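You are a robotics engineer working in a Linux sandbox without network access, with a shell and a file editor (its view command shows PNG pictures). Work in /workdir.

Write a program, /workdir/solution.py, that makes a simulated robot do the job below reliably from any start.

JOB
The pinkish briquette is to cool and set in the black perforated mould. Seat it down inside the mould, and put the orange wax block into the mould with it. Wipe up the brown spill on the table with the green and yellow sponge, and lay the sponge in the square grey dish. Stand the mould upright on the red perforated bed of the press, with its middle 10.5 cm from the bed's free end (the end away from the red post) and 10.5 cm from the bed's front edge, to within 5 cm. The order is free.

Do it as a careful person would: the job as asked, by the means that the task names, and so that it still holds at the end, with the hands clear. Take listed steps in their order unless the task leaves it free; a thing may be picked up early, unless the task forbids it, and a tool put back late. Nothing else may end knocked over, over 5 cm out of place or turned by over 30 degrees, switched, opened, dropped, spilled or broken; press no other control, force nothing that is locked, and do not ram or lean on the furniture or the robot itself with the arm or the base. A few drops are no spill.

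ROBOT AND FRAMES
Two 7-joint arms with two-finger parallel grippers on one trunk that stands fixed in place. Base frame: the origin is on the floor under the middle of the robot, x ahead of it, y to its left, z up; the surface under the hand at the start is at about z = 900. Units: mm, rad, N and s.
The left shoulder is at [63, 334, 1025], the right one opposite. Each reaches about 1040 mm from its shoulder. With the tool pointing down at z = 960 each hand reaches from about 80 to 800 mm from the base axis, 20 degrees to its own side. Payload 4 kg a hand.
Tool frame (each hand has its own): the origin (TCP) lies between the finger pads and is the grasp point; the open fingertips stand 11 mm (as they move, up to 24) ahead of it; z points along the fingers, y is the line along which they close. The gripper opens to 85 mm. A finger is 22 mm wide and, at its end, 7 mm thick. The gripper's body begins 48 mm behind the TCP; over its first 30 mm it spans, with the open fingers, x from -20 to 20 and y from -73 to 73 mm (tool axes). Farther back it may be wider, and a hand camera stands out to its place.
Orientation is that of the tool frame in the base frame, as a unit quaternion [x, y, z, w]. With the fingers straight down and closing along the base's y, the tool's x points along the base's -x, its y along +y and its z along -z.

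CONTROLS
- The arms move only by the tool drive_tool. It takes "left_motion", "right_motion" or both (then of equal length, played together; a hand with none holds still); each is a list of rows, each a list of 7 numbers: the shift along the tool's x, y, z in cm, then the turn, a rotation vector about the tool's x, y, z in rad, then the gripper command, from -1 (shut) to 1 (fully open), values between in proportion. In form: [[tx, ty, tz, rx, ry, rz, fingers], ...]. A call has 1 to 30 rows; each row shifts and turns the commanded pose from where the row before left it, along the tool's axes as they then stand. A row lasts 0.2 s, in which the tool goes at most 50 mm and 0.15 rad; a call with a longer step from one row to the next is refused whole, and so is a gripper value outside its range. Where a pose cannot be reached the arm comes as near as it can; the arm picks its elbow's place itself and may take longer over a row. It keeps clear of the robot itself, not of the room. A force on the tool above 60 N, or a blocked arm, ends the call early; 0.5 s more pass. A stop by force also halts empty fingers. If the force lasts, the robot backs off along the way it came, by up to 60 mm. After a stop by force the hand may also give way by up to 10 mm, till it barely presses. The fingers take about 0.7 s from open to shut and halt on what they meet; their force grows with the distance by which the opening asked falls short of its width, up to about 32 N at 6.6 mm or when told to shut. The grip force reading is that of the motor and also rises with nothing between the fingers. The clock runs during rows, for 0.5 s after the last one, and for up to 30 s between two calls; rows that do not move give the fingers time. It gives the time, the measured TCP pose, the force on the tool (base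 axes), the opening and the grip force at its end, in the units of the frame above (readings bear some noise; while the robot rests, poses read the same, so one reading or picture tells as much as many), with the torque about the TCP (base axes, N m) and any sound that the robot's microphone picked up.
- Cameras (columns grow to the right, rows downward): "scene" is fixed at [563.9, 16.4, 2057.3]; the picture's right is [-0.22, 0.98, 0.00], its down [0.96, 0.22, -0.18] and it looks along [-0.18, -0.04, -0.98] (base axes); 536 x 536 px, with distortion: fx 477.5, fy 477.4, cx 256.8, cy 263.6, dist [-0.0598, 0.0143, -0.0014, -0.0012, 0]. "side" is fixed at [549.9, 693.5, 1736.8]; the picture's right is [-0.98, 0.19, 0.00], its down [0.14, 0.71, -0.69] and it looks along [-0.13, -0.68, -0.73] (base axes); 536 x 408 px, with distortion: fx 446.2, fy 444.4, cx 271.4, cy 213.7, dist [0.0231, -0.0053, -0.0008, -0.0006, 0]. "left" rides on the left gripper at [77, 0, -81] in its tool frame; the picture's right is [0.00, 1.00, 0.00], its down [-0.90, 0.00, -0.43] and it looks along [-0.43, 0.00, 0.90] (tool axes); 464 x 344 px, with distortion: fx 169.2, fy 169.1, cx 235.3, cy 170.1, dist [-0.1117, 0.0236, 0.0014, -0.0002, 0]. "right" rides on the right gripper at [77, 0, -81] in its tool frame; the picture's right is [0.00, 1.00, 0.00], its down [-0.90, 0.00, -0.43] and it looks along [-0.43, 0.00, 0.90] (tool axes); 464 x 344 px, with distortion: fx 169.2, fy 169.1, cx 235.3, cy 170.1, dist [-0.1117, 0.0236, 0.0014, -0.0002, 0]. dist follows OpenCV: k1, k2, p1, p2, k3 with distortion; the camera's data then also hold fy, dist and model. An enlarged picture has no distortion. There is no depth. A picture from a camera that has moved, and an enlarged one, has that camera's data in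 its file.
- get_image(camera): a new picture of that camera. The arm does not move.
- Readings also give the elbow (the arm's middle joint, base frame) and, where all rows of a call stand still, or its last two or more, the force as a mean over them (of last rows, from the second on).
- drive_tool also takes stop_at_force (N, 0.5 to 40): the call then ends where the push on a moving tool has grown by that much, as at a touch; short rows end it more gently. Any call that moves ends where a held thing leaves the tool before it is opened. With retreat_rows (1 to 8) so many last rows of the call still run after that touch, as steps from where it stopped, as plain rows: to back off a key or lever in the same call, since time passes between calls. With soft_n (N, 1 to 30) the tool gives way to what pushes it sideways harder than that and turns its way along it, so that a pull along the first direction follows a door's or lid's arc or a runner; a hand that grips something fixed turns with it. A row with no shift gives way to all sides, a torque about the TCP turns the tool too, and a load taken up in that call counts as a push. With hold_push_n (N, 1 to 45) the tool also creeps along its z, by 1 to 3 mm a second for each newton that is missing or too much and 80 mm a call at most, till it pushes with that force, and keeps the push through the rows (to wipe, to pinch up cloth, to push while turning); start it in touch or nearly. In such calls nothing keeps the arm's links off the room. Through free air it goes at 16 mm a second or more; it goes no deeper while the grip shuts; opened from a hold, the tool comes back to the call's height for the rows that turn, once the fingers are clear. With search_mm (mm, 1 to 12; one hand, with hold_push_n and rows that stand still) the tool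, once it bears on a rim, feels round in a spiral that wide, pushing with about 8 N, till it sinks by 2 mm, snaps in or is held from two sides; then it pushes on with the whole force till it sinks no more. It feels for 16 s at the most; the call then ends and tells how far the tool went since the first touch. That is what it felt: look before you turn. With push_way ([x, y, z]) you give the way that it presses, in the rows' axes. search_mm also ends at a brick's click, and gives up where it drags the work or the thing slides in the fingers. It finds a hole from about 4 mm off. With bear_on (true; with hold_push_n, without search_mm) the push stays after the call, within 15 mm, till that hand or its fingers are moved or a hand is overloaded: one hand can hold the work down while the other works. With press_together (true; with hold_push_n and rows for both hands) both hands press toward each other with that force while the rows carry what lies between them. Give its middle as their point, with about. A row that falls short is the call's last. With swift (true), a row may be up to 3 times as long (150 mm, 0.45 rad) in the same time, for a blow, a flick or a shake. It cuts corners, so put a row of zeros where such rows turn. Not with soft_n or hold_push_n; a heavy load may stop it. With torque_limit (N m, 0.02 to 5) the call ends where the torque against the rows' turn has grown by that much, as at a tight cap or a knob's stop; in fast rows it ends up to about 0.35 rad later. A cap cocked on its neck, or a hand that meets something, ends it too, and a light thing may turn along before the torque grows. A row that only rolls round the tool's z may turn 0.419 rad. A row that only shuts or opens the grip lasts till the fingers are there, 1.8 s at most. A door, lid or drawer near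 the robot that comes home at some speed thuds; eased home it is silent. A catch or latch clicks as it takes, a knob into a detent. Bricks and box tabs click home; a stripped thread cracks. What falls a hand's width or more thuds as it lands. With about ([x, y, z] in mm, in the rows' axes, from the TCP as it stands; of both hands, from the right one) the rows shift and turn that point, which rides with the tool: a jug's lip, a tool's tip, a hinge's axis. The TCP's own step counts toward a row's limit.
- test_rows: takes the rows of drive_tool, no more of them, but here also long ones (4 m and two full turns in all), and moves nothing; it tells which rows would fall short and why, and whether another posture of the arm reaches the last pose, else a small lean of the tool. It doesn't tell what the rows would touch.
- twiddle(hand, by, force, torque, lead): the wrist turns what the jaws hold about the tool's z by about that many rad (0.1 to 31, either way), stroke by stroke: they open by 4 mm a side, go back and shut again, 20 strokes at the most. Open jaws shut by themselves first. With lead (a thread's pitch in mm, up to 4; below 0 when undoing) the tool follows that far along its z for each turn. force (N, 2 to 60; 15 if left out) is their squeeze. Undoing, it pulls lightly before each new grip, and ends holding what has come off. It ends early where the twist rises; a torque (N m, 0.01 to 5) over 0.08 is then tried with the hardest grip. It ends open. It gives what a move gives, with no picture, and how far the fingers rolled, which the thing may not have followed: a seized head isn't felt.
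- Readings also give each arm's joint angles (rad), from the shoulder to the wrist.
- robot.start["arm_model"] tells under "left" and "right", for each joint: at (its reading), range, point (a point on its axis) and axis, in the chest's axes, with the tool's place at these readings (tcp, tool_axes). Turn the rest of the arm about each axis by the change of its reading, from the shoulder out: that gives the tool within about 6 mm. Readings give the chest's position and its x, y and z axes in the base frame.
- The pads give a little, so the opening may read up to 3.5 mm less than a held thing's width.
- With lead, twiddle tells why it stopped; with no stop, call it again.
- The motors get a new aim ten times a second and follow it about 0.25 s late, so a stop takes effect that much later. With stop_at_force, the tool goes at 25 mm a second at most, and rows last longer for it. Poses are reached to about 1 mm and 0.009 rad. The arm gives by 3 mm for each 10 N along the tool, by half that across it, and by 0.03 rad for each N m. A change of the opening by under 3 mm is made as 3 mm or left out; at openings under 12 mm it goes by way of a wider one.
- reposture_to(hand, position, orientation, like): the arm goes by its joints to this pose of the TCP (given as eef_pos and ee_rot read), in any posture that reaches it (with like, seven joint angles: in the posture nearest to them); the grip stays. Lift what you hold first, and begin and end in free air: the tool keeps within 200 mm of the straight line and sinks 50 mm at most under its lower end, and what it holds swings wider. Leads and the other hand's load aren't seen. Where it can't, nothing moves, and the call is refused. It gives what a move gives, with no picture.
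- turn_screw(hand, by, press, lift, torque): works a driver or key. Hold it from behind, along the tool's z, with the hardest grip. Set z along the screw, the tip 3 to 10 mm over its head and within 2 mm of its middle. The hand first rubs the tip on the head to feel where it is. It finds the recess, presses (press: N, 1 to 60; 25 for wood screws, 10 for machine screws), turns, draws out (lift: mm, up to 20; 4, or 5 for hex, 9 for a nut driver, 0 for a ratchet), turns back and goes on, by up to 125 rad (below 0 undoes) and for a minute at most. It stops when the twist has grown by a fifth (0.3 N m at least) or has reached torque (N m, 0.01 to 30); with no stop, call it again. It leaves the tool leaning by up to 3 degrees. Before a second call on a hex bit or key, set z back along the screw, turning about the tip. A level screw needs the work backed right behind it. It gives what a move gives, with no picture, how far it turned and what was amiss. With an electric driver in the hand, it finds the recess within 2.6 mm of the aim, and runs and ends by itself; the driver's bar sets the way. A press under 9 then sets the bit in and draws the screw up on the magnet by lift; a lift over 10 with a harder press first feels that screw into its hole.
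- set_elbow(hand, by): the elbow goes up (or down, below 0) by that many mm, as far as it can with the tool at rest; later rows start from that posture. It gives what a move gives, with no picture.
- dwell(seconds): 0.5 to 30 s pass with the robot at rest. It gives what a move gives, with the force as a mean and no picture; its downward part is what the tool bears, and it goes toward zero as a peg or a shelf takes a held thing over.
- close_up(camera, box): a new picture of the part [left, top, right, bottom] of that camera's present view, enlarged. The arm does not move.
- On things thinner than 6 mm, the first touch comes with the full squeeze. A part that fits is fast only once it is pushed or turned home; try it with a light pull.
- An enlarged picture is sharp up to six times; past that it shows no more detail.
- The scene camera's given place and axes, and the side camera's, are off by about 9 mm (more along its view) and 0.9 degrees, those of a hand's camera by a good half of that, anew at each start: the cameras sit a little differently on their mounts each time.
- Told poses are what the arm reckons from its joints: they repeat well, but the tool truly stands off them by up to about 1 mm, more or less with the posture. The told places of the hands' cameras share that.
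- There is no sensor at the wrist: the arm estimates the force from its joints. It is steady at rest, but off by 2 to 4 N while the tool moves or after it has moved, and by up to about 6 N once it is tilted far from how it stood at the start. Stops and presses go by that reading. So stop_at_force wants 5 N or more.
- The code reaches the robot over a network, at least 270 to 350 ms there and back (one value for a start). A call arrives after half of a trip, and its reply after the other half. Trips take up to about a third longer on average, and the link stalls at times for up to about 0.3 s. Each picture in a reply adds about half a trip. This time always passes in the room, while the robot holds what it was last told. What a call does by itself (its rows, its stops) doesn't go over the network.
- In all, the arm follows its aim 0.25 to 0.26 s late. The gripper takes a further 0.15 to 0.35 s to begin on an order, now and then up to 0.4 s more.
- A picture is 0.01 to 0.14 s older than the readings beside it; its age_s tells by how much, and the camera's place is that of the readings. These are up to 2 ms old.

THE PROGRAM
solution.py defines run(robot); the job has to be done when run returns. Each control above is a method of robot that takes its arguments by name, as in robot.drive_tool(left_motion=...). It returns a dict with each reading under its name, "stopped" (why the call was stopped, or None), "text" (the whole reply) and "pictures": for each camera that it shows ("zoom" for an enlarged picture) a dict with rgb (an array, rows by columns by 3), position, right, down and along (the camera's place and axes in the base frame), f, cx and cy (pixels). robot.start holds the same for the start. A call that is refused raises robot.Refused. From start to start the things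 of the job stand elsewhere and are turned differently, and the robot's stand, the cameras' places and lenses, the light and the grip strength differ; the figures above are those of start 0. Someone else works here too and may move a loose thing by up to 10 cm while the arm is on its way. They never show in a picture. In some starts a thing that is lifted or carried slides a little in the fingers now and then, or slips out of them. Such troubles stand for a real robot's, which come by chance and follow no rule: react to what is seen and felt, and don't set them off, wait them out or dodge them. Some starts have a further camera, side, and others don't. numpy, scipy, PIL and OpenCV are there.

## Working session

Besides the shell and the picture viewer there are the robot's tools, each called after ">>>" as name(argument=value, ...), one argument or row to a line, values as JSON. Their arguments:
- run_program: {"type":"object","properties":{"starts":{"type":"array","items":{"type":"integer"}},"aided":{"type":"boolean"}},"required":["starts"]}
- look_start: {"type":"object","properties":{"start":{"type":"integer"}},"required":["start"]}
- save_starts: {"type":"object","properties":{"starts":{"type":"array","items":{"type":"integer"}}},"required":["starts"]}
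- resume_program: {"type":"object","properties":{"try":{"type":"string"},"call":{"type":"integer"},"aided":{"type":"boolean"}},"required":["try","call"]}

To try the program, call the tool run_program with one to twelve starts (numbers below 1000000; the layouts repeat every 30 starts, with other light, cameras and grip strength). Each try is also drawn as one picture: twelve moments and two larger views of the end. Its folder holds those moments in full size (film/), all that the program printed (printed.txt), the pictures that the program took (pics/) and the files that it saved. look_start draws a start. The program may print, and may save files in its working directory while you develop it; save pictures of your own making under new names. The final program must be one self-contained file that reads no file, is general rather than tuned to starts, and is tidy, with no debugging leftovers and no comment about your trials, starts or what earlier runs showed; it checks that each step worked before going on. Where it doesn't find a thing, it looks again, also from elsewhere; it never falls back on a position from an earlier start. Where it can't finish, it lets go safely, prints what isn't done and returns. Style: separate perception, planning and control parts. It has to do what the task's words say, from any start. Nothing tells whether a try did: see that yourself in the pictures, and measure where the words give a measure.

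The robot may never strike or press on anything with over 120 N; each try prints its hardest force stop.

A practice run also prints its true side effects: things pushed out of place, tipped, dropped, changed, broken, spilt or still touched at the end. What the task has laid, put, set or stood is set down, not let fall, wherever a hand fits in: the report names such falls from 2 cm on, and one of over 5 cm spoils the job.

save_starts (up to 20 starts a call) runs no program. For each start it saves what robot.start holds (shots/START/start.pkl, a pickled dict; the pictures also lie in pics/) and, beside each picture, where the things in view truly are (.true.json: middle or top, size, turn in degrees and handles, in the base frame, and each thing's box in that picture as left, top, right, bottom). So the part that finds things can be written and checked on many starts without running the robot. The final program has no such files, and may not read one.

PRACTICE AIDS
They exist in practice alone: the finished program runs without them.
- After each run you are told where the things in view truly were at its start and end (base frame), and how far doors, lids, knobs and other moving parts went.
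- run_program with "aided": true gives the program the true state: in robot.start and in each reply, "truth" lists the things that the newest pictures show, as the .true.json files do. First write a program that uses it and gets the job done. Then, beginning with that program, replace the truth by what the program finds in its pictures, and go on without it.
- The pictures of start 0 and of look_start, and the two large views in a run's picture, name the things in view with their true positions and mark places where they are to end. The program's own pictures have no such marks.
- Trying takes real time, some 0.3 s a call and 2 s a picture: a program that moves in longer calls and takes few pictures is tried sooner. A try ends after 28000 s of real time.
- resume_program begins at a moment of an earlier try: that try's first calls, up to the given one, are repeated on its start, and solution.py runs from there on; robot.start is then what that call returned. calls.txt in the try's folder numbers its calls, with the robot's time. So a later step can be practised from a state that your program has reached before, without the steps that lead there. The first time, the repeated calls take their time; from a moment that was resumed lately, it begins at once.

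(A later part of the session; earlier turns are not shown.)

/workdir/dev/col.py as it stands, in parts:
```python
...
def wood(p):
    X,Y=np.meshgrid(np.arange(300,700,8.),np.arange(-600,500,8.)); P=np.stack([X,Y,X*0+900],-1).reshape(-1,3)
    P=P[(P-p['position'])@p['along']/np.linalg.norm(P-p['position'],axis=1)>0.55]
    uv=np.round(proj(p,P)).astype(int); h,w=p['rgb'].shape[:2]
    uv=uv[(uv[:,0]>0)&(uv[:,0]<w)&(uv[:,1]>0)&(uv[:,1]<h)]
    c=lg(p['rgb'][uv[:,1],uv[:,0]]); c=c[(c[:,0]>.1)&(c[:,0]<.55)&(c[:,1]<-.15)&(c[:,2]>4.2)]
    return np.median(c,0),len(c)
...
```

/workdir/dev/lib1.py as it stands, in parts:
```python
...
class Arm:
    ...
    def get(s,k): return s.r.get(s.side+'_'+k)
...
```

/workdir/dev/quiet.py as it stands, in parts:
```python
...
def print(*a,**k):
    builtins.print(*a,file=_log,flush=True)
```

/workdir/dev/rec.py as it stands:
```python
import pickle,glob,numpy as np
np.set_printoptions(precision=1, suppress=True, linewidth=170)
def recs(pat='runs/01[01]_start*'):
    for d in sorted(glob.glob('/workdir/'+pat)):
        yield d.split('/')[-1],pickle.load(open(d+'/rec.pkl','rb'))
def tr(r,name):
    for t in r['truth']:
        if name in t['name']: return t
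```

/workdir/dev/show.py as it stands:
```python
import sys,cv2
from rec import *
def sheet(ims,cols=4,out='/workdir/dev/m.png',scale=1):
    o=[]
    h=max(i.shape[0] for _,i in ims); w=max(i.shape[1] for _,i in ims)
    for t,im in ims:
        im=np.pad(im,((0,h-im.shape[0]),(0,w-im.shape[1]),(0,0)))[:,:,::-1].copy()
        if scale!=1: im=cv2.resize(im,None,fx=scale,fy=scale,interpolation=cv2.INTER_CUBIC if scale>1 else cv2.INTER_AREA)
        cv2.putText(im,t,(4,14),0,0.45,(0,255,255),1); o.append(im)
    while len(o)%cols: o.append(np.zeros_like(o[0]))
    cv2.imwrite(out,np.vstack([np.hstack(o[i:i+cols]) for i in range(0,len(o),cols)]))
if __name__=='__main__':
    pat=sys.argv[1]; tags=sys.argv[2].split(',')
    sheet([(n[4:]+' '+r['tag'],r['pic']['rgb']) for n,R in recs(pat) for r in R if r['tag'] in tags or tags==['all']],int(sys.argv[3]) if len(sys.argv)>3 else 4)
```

View /workdir/dev/m.png

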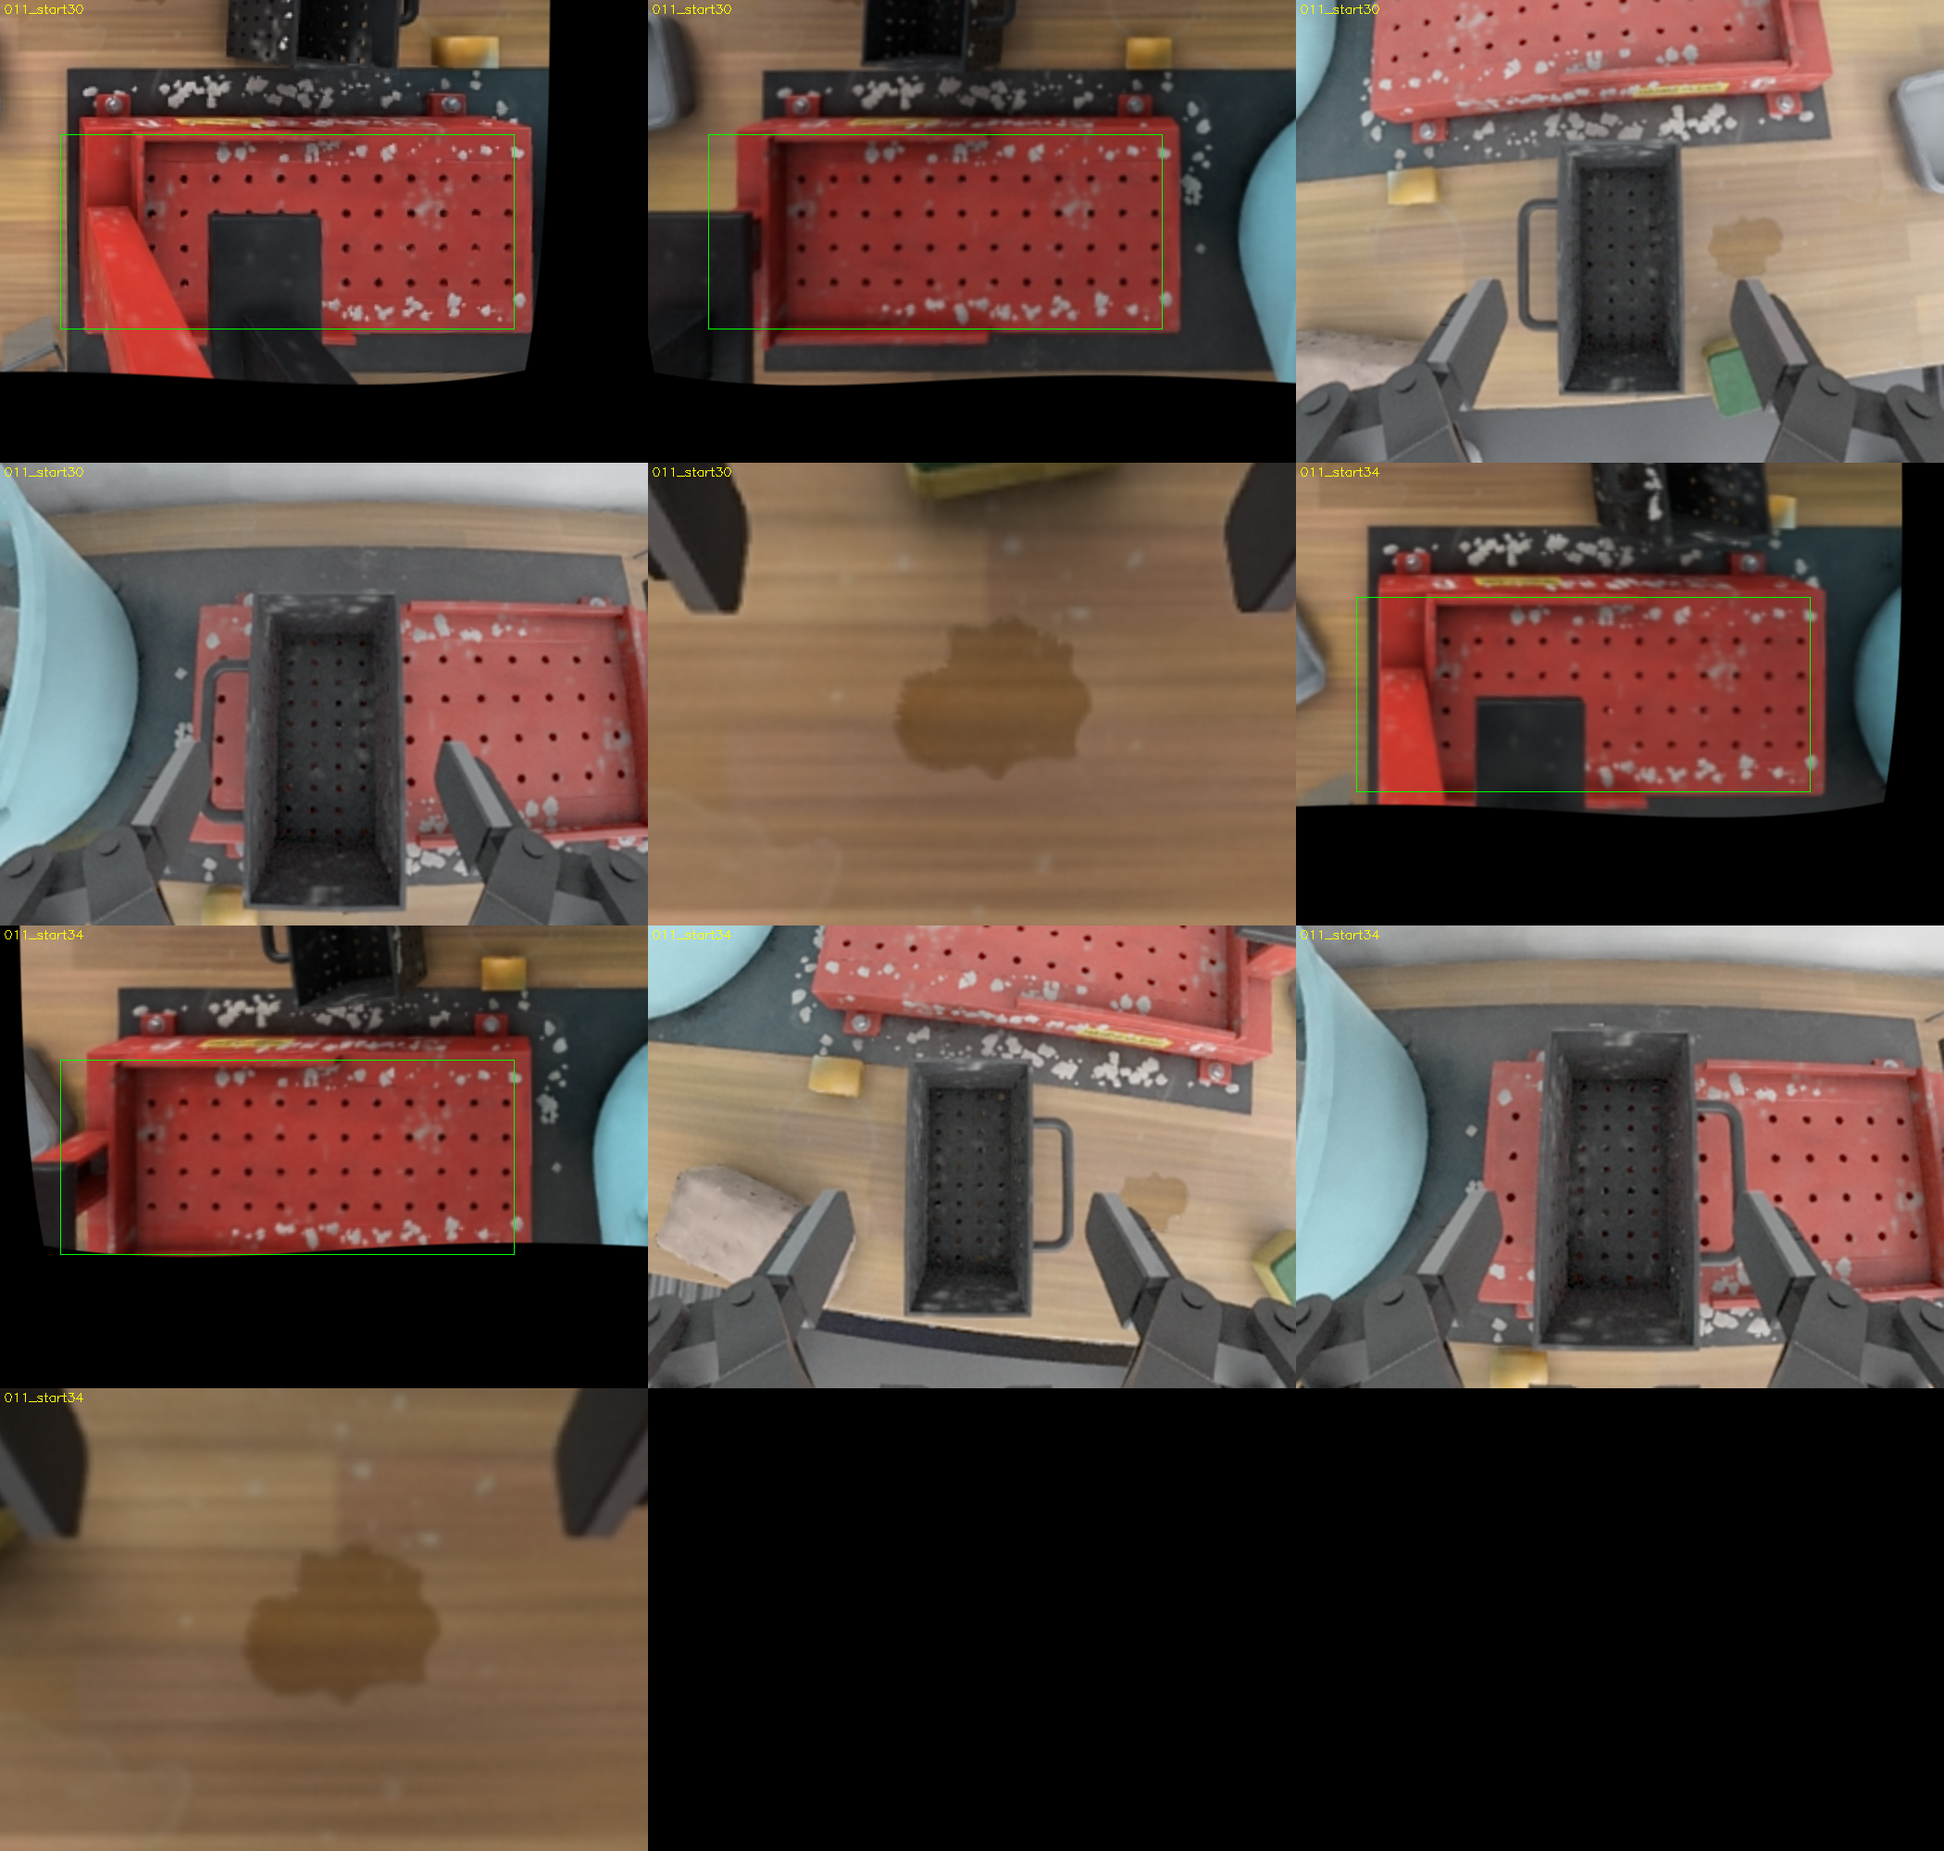

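```bash
mkdir -p /workdir/dev/src; cd /workdir/dev/src; cat > a_head.py <<'EOF'
"""Stand the mould on the press, fill it with the briquette and the wax, and wipe up the spill.

Lengths are in mm and angles in degrees, in the base frame unless a name says otherwise.
The parts are: shared geometry, perception, planning, control, and the job itself.
"""
import itertools
from dataclasses import dataclass, replace

import cv2
import numpy as np
from scipy.optimize import least_squares
from scipy.spatial import cKDTree
from scipy.spatial.transform import Rotation

# ======================================================================================
# Geometry and the things of the job
# ======================================================================================

TABLE = 900.0
UP = np.array([0.0, 0.0, 1.0])

# Colours are ranges of (log red/green, log blue/green, log green), less those of the table's wood.
WOOD = [((-0.09, 0.14), (-0.25, 0.13), (-0.9, 0.7))]
BLACK = [((-0.6, 0.25), (0.0, 0.8), (-9.0, -1.05))]
GREY = [((-0.36, -0.17), (0.24, 0.46), (-1.0, 0.6))]
PINK = [((-0.16, -0.03), (0.13, 0.285), (-1.0, 0.6))]
ORANGE = [((-0.06, 0.22), (-1.0, -0.28), (-0.8, 0.8))]
GREEN = [((-1.05, -0.45), (-0.35, 0.15), (-1.3, 0.2))]
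YELLOW = [((-0.5, -0.08), (-2.5, -0.2), (-1.2, 0.9))]
RED = [((0.35, 2.0), (0.0, 0.6), (-1.9, 0.3))]
BLUE = [((-1.2, -0.42), (0.3, 0.7), (-0.6, 0.9))]
BROWN = [((0.04, 0.17), (-0.33, -0.1), (-0.6, -0.08))]


@dataclass(frozen=True, eq=False)
class Thing:
    """A box-like thing: length, width and height, the radius of its edges, and its colours."""
    name: str
    size: tuple
    rounding: float
    colours: list


MOULD = Thing("mould", (196, 96, 100), 0, BLACK)
BRIQUETTE = Thing("briquette", (178, 80, 57), 5, PINK)
WAX = Thing("wax block", (50, 35, 22), 1, ORANGE)
SPONGE = Thing("sponge", (90, 60, 32), 3, GREEN + YELLOW)
DISH = Thing("dish", (130, 130, 25), 4, GREY)
BED = Thing("press bed", (483, 213, 45), 0, RED)

MOULD_WALL = 4.0
HANDLE_REACH, HANDLE_HEIGHT = 36.0, 80.0
GOAL_MARGIN = 105.0


def direction(angle):
    return np.array([np.cos(np.radians(angle)), np.sin(np.radians(angle)), 0.0])


def turn(axis, angle):
    return Rotation.from_euler(axis, angle, degrees=True).as_matrix()


def nearest_turn(angle, wanted, period=180.0):
    """The angle, give or take whole periods, that lies nearest to the wanted one."""
    return angle + period * round((wanted - angle) / period)


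def at_height(point, z):
    return np.array([point[0], point[1], z], float)


def flat_distance(a, b):
    return float(np.hypot(a[0] - b[0], a[1] - b[1]))


@dataclass(frozen=True, eq=False)
class Box:
    """Where a thing is: its middle, and its length, width and height axes as columns."""
    thing: Thing
    centre: np.ndarray
    axes: np.ndarray

    @classmethod
    def standing(cls, thing, point, yaw, support):
        return cls(thing, at_height(point, support + thing.size[2] / 2), turn("z", yaw))

    @property
    def half(self):
        return np.array(self.thing.size) / 2

    @property
    def yaw(self):
        return float(np.degrees(np.arctan2(self.axes[1, 0], self.axes[0, 0])))

    @property
    def top(self):
        return float(self.centre[2] + np.abs(self.axes[2]) @ self.half)

    @property
    def bottom(self):
        return float(self.centre[2] - np.abs(self.axes[2]) @ self.half)

    def to_base(self, local):
        return self.centre + np.asarray(local, float) @ self.axes.T

    def to_local(self, points):
        return (np.asarray(points, float) - self.centre) @ self.axes

    def covers(self, points, margin=0.0):
        """Whether the points lie over the thing's outline, widened by the margin."""
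        return np.all(np.abs(self.to_local(points)[..., :2]) <= self.half[:2] + margin, axis=-1)

    def moved(self, shift=(0, 0, 0), spin=(0, 0, 0)):
        """The box shifted along and turned about its own axes."""
        rotation = Rotation.from_rotvec(spin, degrees=True).as_matrix()
        return Box(self.thing, self.to_base(shift), self.axes @ rotation)


def fingertip_lead(opening):
    """How far the fingertips stand ahead of the TCP."""
    return float(np.interp(opening, [0, 25, 50, 70, 80, 85], [24, 23.5, 20.5, 16, 13, 11]))


EOF
cat > b_perception.py <<'EOF'
# ======================================================================================
# Perception
# ======================================================================================

class Grid:
    """A level raster over the table; rows run along x, columns along y."""

    def __init__(self, low, high, step):
        self.low, self.step = np.array(low[:2], float), step
        spans = [np.arange(low[i], high[i], step) for i in (0, 1)]
        self.xy = np.stack(np.meshgrid(*spans, indexing="ij"), axis=-1)

    @classmethod
    def around(cls, point, radius, step):
        return cls(np.array(point[:2]) - radius, np.array(point[:2]) + radius, step)

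    @classmethod
    def workspace(cls, step):
        return cls((100, -850), (1050, 850), step)

    def points(self, z):
        return np.dstack([self.xy, np.full(self.xy.shape[:2], z)])


def log_colour(rgb):
    red, green, blue = np.moveaxis(np.log(rgb.astype(np.float32) + 6), -1, 0)
    return np.dstack([red - green, blue - green, green])


def gripper_parts(opening):
    """Corner points of convex parts that enclose the gripper, in the tool's axes."""
    tip, gap = fingertip_lead(opening), opening / 2

    def section(half_x, y_from, y_to, z):
        return [(x, y, z) for x in (-half_x, half_x) for y in (y_from, y_to)]

    finger = section(12, gap - 1, gap + 9, tip + 1) + section(13, gap - 1, gap + 17, tip - 40)
    links = section(20, gap - 3, gap + 31, tip - 38) + section(21, 6, 73, -70)
    palm = section(21, -42, 42, -46) + section(38, -45, 45, -76)
    parts = [np.array(part, float) for part in (finger, links, palm)]
    return parts + [part * [1, -1, 1] for part in parts[:2]]


class View:
    """A picture without lens distortion, with its camera's place and what of it shows the room."""

    def __init__(self, picture, tool=None, mount=np.zeros(6), wood=None):
        self.tool = tool
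        self.origin = np.array(picture["position"], float)
        self.axes = np.array([picture[axis] for axis in ("right", "down", "along")], float).T
        if tool is not None:
            self.origin = self.origin + tool.axes @ mount[:3]
            correction = Rotation.from_rotvec(mount[3:], degrees=True).as_matrix()
            self.axes = tool.axes @ correction @ tool.axes.T @ self.axes
        self._undistort(picture)
        if tool is not None:
            self._hide_gripper()
        self.tone = log_colour(cv2.GaussianBlur(self.rgb, (0, 0), 0.6))
        self.wood = self._wood_colour() if wood is None else wood
        self.tone -= self.wood
        self._masks = {}

    def _undistort(self, picture):
        rgb = np.ascontiguousarray(picture["rgb"], dtype=np.uint8)
        pad = 30
        self.focal = float(picture["f"])
        self.middle = np.array([picture["cx"] + pad, picture["cy"] + pad])
        lens = np.array([[self.focal, 0, picture["cx"]],
                         [0, picture.get("fy", self.focal), picture["cy"]], [0, 0, 1]])
        ideal = np.array([[self.focal, 0, self.middle[0]], [0, self.focal, self.middle[1]], [0, 0, 1]])
        height, width = rgb.shape[:2]
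        u, v = cv2.initUndistortRectifyMap(lens, np.array(picture.get("dist", np.zeros(5)), float), None,
                                           ideal, (width + 2 * pad, height + 2 * pad), cv2.CV_32FC1)
        self.rgb = cv2.remap(rgb, u, v, cv2.INTER_CUBIC, borderMode=cv2.BORDER_REPLICATE)
        self.seen = ((u > 1) & (u < width - 2) & (v > 1) & (v < height - 2)).astype(np.float32)

    def _hide_gripper(self):
        for part in gripper_parts(self.tool.opening):
            self.hide(self.tool.position + part @ self.tool.axes.T)

    def hide(self, corners):
        """Leave out what lies behind the convex body with these corners."""
        pixels = np.round(self.project(corners)).astype(np.int32)
        cv2.fillConvexPoly(self.seen, cv2.convexHull(pixels), 0.0)

    def _wood_colour(self):
        points = Grid.workspace(8).points(TABLE)
        tones = self.sample(self.tone, points)[self.shows(points)]
        warm = (tones[:, 0] > 0.08) & (tones[:, 0] < 0.5) & (tones[:, 1] < -0.15)
        return np.median(tones[warm], axis=0) if warm.any() else np.float32([0.25, -0.33, 4.8])

    def depth(self, points):
        return (points - self.origin) @ self.axes[:, 2]

    def project(self, points):
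        local = (points - self.origin) @ self.axes
        return self.middle + self.focal * local[..., :2] / np.maximum(local[..., 2:], 5.0)

    @staticmethod
    def pick(image, pixels):
        table = np.float32(pixels).reshape(len(pixels), -1, 2)
        values = cv2.remap(image, table[..., 0], table[..., 1], cv2.INTER_LINEAR)
        return values.reshape(pixels.shape[:-1] + image.shape[2:])

    def sample(self, image, points):
        return self.pick(image, self.project(points))

    def shows(self, points):
        return (self.depth(points) > 10) & (self.sample(self.seen, points) > 0.99)

    def mask(self, colours):
        key = tuple(colours)
        if key not in self._masks:
            hits = [cv2.inRange(self.tone, *map(tuple, np.transpose(ranges))) for ranges in colours]
            self._masks[key] = np.float32(np.any(hits, axis=0))
        return self._masks[key]


def colour_share(views, colours, points):
    """For each point, the share of the views that show it in these colours, and how many show it."""
    shown = [view.shows(points) for view in views]
    hits = sum(view.sample(view.mask(colours), points) * seen for view, seen in zip(views, shown))
    count = np.sum(shown, axis=0)
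    return np.float32(hits / np.maximum(count, 1)), count


def table_features(view, grid):
    """Upright SIFT features of the view laid flat on the table: their places and descriptors."""
    points = grid.points(TABLE + 10)
    flat = view.sample(cv2.cvtColor(view.rgb, cv2.COLOR_RGB2GRAY), points)
    usable = cv2.erode(np.uint8(view.shows(points)), np.ones((11, 11), np.uint8))
    sift = cv2.SIFT_create(contrastThreshold=0.01)
    keys = list({key.pt: key for key in sift.detect(flat, usable)}.values())
    for key in keys:
        key.angle = 0
    keys, descriptors = sift.compute(flat, keys)
    places = [at_height(grid.low + grid.step * np.array(key.pt[::-1]), TABLE + 10) for key in keys]
    return np.array(places), descriptors


def matching_places(first, second):
    """The places of the features that two flattened views have in common."""
    (places_a, looks_a), (places_b, looks_b) = first, second
    if min(len(places_a), len(places_b)) < 2:
        return np.zeros((0, 3)), np.zeros((0, 3))
    unlike = np.sqrt(np.abs((looks_a ** 2).sum(1)[:, None] + (looks_b ** 2).sum(1) - 2 * looks_a @ looks_b.T))
    unlike[np.linalg.norm(places_a[:, None] - places_b, axis=-1) > 70] = 1e4
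    best, (lowest, runner_up) = unlike.argmin(1), np.sort(unlike, axis=1)[:, :2].T
    good = (lowest < 0.75 * runner_up) & (lowest < 250) & (unlike.argmin(0)[best] == np.arange(len(best)))
    return places_a[good], places_b[best[good]]


def calibrate_mount(views):
    """The shift and turn of a hand camera on its mount that make its lines of sight meet."""
    grid = Grid.workspace(1.5)
    features = [table_features(view, grid) for view in views]
    pairs = [(views[i], views[j], *matching_places(features[i], features[j]))
             for i, j in itertools.combinations(range(len(views)), 2)]

    def sight(view, places, mount):
        tool = view.tool.axes
        correction = tool @ Rotation.from_rotvec(mount[3:], degrees=True).as_matrix() @ tool.T
        return view.origin + tool @ mount[:3], (places - view.origin) @ correction.T

    def misses(mount, noise):
        gaps = [noise * mount / [6, 6, 6, 0.6, 0.6, 0.6]]
        for view_a, view_b, places_a, places_b in pairs:
            (origin_a, rays_a), (origin_b, rays_b) = sight(view_a, places_a, mount), sight(view_b, places_b, mount)
            across = np.cross(rays_a, rays_b)
            gaps.append(across @ (origin_b - origin_a) / np.linalg.norm(across, axis=1))
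        return np.concatenate(gaps)

    mount = np.zeros(6)
    for noise in (4.0, 1.5, 0.7):
        mount = least_squares(misses, mount, args=(noise,), loss="cauchy", f_scale=noise).x
    return mount, int(np.sum(np.abs(misses(mount, 1.0)[6:]) < 1.5))


def outline_kernel(thing, yaw, step):
    """Masks of a thing's top and of a band round it."""
    band, gap = 16.0, 4.0
    reach = int((np.hypot(*thing.size[:2]) / 2 + band + gap) / step) + 1
    offsets = np.stack(np.meshgrid(*[np.arange(-reach, reach + 1) * step] * 2, indexing="ij"), axis=-1)
    beyond = np.max(np.abs(offsets @ turn("z", yaw)[:2, :2]) - np.array(thing.size[:2]) / 2, axis=-1)
    return np.float32(beyond < -gap / 2), np.float32((beyond > gap) & (beyond < gap + band))


def search(views, thing, support, grid, allowed):
    """Rough places where the thing's colour fills its outline and stops there, the best first."""
    points = grid.points(support + 0.8 * thing.size[2])
    share, count = colour_share(views, thing.colours, points)
    seen = np.float32(count > 0)
    best_score, best_yaw = np.full(seen.shape, -1.0), np.zeros(seen.shape)
    for yaw in np.arange(0, 90 if thing.size[0] == thing.size[1] else 180, 7.5):
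        inside, band = (cv2.filter2D(share * seen + doubt * (1 - seen), -1, kernel / kernel.sum())
                        for kernel, doubt in zip(outline_kernel(thing, yaw, grid.step), (0.4, 0.3)))
        score = inside - 0.7 * band
        best_yaw = np.where(score > best_score, yaw, best_yaw)
        best_score = np.maximum(score, best_score)
    best_score[~allowed(points)] = -1.0
    places = []
    while len(places) < 3 and best_score.max() > 0.3:
        cell = np.unravel_index(best_score.argmax(), best_score.shape)
        places.append(Box.standing(thing, points[cell], best_yaw[cell], support))
        best_score[np.linalg.norm(points - points[cell], axis=-1) < thing.size[1] / 2] = -1.0
    return places


def silhouette(view, box):
    """Points on the box's outline as seen in the view: local places, pixels and outward normals."""
    half = box.half - box.thing.rounding
    eye = box.to_local(view.origin)
    places, along = [], []
    for axis in range(3):
        i, j = (axis + 1) % 3, (axis + 2) % 3
        for sign_i, sign_j in itertools.product((-1, 1), repeat=2):
            if (sign_i * eye[i] > half[i]) != (sign_j * eye[j] > half[j]):
                edge = np.zeros((int(np.clip(half[axis] / 2.5, 4, 30)), 3))
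                edge[:, axis] = np.linspace(-0.88, 0.88, len(edge)) * half[axis]
                edge[:, i], edge[:, j] = sign_i * half[i], sign_j * half[j]
                places.append(edge)
                along.append(np.tile(box.axes[:, axis], (len(edge), 1)))
    if not places:
        return np.zeros((0, 3)), np.zeros((0, 2)), np.zeros((0, 2))
    places, along = np.vstack(places), np.vstack(along)
    points = box.to_base(places)
    across = np.cross(points - view.origin, along)
    across *= np.sign(np.sum(across * (points - box.centre), axis=1))[:, None]
    normals = across @ view.axes[:, :2]
    normals /= np.linalg.norm(normals, axis=1, keepdims=True) + 1e-9
    across /= np.linalg.norm(across, axis=1, keepdims=True) + 1e-9
    points = points + box.thing.rounding * across
    keep = view.shows(points)
    return box.to_local(points)[keep], view.project(points)[keep], normals[keep]


def find_edges(view, box, reach):
    """Where the thing's colour ends, within reach (mm) of its outline, and how many spots were tried."""
    places, pixels, normals = silhouette(view, box)
    if not len(places):
        return places, pixels, normals, 0
    span = max(reach * view.focal / np.median(view.depth(box.to_base(places))), 1.5)
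    flank = 6
    steps = np.arange(-round(2 * span) - flank, round(2 * span) + flank + 1) / 2
    lines = pixels[:, None] + steps[None, :, None] * normals[:, None]
    inside = view.pick(view.mask(box.thing.colours), lines)
    seen = view.pick(view.seen, lines) > 0.99
    change = np.linalg.norm(np.gradient(view.pick(view.rgb, lines).astype(np.float32), axis=1), axis=-1)
    middle = np.cumsum(np.where(seen, inside - 0.5, 0), axis=1)[:, flank:-flank].argmax(axis=1) + flank
    rows = np.arange(len(places))[:, None]
    window = middle[:, None] + np.arange(-flank, flank + 1)
    before, after = inside[rows, window[:, :flank]].mean(1), inside[rows, window[:, flank + 1:]].mean(1)
    found = (before - after > 0.5) & seen[rows, window].all(1)
    weights = change[rows, window[:, 2:-2]] ** 3 + 1e-6
    offsets = np.sum(weights * steps[window[:, 2:-2]], axis=1) / weights.sum(1)
    edges = pixels + offsets[:, None] * normals
    return places[found], edges[found], normals[found], len(places)


ON_LEVEL = (0, 1, 5)     # free to shift along its length and width, and to turn about its height
IN_JAWS = (0, 2, 4)      # free to shift along its length and height, and to turn about its width


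def fit(views, box, freedom=ON_LEVEL, reaches=(22, 12, 6, 3)):
    """Fit the box's outline to the edges in the views; gives the box and the share of edges that agree."""
    def varied(start, values):
        motion = np.zeros(6)
        motion[list(freedom)] = values
        return start.moved(motion[:3], motion[3:])

    def misses(values, start, edges):
        trial = varied(start, values)
        gaps = [np.sum((view.project(trial.to_base(places)) - pixels) * normals, axis=1)
                for view, (places, pixels, normals, _) in zip(views, edges)]
        return np.concatenate(gaps + [0.03 * values])

    agreement = 0.0
    for reach in reaches:
        edges = [find_edges(view, box, min(reach, box.thing.size[1] / 3)) for view in views]
        values = least_squares(misses, np.zeros(len(freedom)), args=(box, edges),
                               loss="cauchy", f_scale=max(reach / 4, 0.7)).x
        gaps = misses(values, box, edges)[:-len(freedom)]
        agreement = np.sum(np.abs(gaps) < 1.6) / max(sum(tried for *_, tried in edges), 30)
        box = varied(box, values)
    return box, float(agreement)


def filling(views, box):
    """The share of the thing's top that has its colour, where the views show enough of it."""
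    spread = np.linspace(-0.8, 0.8, 9)
    points = box.to_base(np.array([(x, y, 1.0) for x in spread for y in spread]) * box.half)
    share, count = colour_share(views, box.thing.colours, points)
    return float(share[count > 0].mean()) if np.mean(count > 0) > 0.25 else 0.0


def locate(views, thing, support, grid, allowed):
    """The thing standing on the given level within the grid, or None."""
    best, best_score = None, 0.0
    for guess in search(views, thing, support, grid, allowed):
        box, agreement = fit(views, guess)
        filled = filling(views, box)
        if agreement > 0.3 and filled > 0.6 and agreement + filled > best_score:
            best, best_score = box, agreement + filled
    return best


EOF
cat > ../build.sh <<'EOF'
cd /workdir/dev; cat src/*.py > final.py
EOF
sh ../build.sh; cd ..; cat > off.py <<'EOF'
from rec import *
import final as F, cv2, os, types
from show import sheet
def tool(r): return types.SimpleNamespace(position=r['p'],axes=r['R'],opening=r['open']) if r['cam'] in('left','right') else None
def setup(n,R):
    f=f'/workdir/dev/cache_{n}.pkl'
    if os.path.exists(f): return pickle.load(open(f,'rb'))
    C={}
    for side in('left','right'):
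        V=[F.View(r['pic'],tool(r)) for r in R if r['tag']=='cal' and r['cam']==side]
        m,k=F.calibrate_mount(V); C[side]=(m,np.median([v.wood for v in V],0)); print(n,side,m,k)
    pickle.dump(C,open(f,'wb')); return C
def view(C,r):
    if r['cam'] in C: return F.View(r['pic'],tool(r),*C[r['cam']])
    return F.View(r['pic'])
def truebox(t):
    nm=t['name']
    if 'mould' in nm: return F.Box(F.MOULD,np.array(t['centre'])+20*F.direction(t['yaw']),F.turn('z',t['yaw']+90))
    if 'wet' in nm: return F.Box(F.BRIQUETTE,np.array(t['centre']),F.turn('z',t['yaw']+90))
    if 'wax b' in nm: return F.Box(F.WAX,np.array(t['centre']),F.turn('z',t['yaw']))
    if 'dish' in nm: return F.Box(F.DISH,np.array(t['centre']),F.turn('z',t['yaw']))
    if 'loading' in nm: return F.Box(F.BED,np.array(t['top'])+[1.5,-118.5,-22.5],F.turn('z',90))
    if 'sponge' in nm:
        c=np.array(t['corners'])[:,:2]; e=max([c[1]-c[0],c[2]-c[1]],key=np.linalg.norm)
        return F.Box(F.SPONGE,np.array(t['centre']),F.turn('z',np.degrees(np.arctan2(e[1],e[0]))))
KEY={F.MOULD:'mould',F.BRIQUETTE:'wet',F.WAX:'wax b',F.DISH:'dish',F.BED:'loading',F.SPONGE:'sponge'}
def err(b,t):
    per=90 if b.thing is F.DISH else 180
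    return np.r_[t.to_local(b.centre),F.nearest_turn(b.yaw,t.yaw,per)-t.yaw]
def paint(v):
    im=(v.rgb*0.45).astype(np.uint8)
    for c,col in((F.BLACK,(0,0,160)),(F.GREY,(200,200,200)),(F.PINK,(255,0,255)),(F.ORANGE,(255,140,0)),(F.GREEN,(0,255,0)),(F.YELLOW,(255,255,0)),(F.RED,(255,0,0)),(F.BLUE,(0,255,255)),(F.BROWN,(255,255,255))):
        im[v.mask(c)>0]=col
    h=v.seen<.5; im[h]=v.rgb[h]//2+np.array([0,40,0],np.uint8)
    return im
def draw(v,b,im=None,col=(0,255,0)):
    im=(255*(v.rgb/255.)**.7).astype(np.uint8) if im is None else im
    for p in F.silhouette(v,b)[1]: im[int(round(p[1])),int(round(p[0]))]=col
    return im
EOF
cat > t3.py <<'EOF'
from off import *
ims=[]
for n,R in recs():
    C=setup(n,R)
    if n in('011_start30','011_start43'):
        for r in [R[2],R[7]]+[r for r in R if r['tag'] in('scene0','mould2','mould_gripped','mould_bed','briq_gripped','wax2','sponge2','dish1')]:
            ims.append((r['tag'],paint(view(C,r))))
sheet(ims,5,scale=.7)
EOF
python3 t3.py
```

```text
010_start2 left [-5.  -1.4 -0.8 -0.3 -0.2  0. ] 931
010_start2 right [10.7  1.9  0.4 -0.4  0.5  0.1] 1025
010_start3 left [-2.9  2.3  2.8  0.2  0.3  0.1] 834
010_start3 right [ 1.5 -0.9 -1.9  0.1  0.1 -0.2] 1291
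011_start30 left [ 2.6  2.7  4.9  0.4 -0.1  0.2] 1442
011_start30 right [-2.6  6.1 -1.8  0.1 -0.3 -0.2] 1492
011_start31 left [-0.8 -3.4 -2.7  0.  -0.3 -0.5] 926
011_start31 right [ 5.6 -2.8 -6.2  0.4 -0.2 -0.2] 507
011_start34 left [-4.5  1.8  5.2  0.1 -0.1 -0.3] 1454
011_start34 right [ 1.   0.6 -6.3  0.3  0.6  0. ] 944
011_start35 left [-13.6   1.    9.3  -0.2  -0.1  -0.1] 1121
011_start35 right [-0.6 -0.7  2.2  0.2 -0.2 -0.3] 1007
011_start36 left [-5.   0.4 -0.4 -0.2 -0.1 -0.1] 1346
011_start36 right [-3.2  0.4 -3.4  0.6 -0.3 -0.9] 1398
011_start37 left [-1.9  4.   1.9 -0.7 -0.2  0.1] 1667
011_start37 right [-1.9  3.7  4.1 -0.1  0.1  0.3] 1028
011_start38 left [ 2.9 -1.  -0.6  0.5 -0.2  0.5] 1681
011_start38 right [4.4 8.3 4.4 0.2 0.2 0.5] 798
011_start40 left [ 1.5  2.9 -4.1  0.2 -0.3 -0.2] 1028
011_start40 right [-6.5  1.4  4.3  0.4  0.2 -0.8] 1244
011_start41 left [-6.3  2.7 10.2  0.3  0.1  0.2] 1399
011_start41 right [ 5.2  5.8 -8.3  0.2 -0.  -0.3] 1208
011_start43 left [-0.  -5.1 14.3  0.3  0.4  0.1] 1004
011_start43 right [  3.2  -1.9 -13.2   0.3  -0.3   0.3] 1223
```

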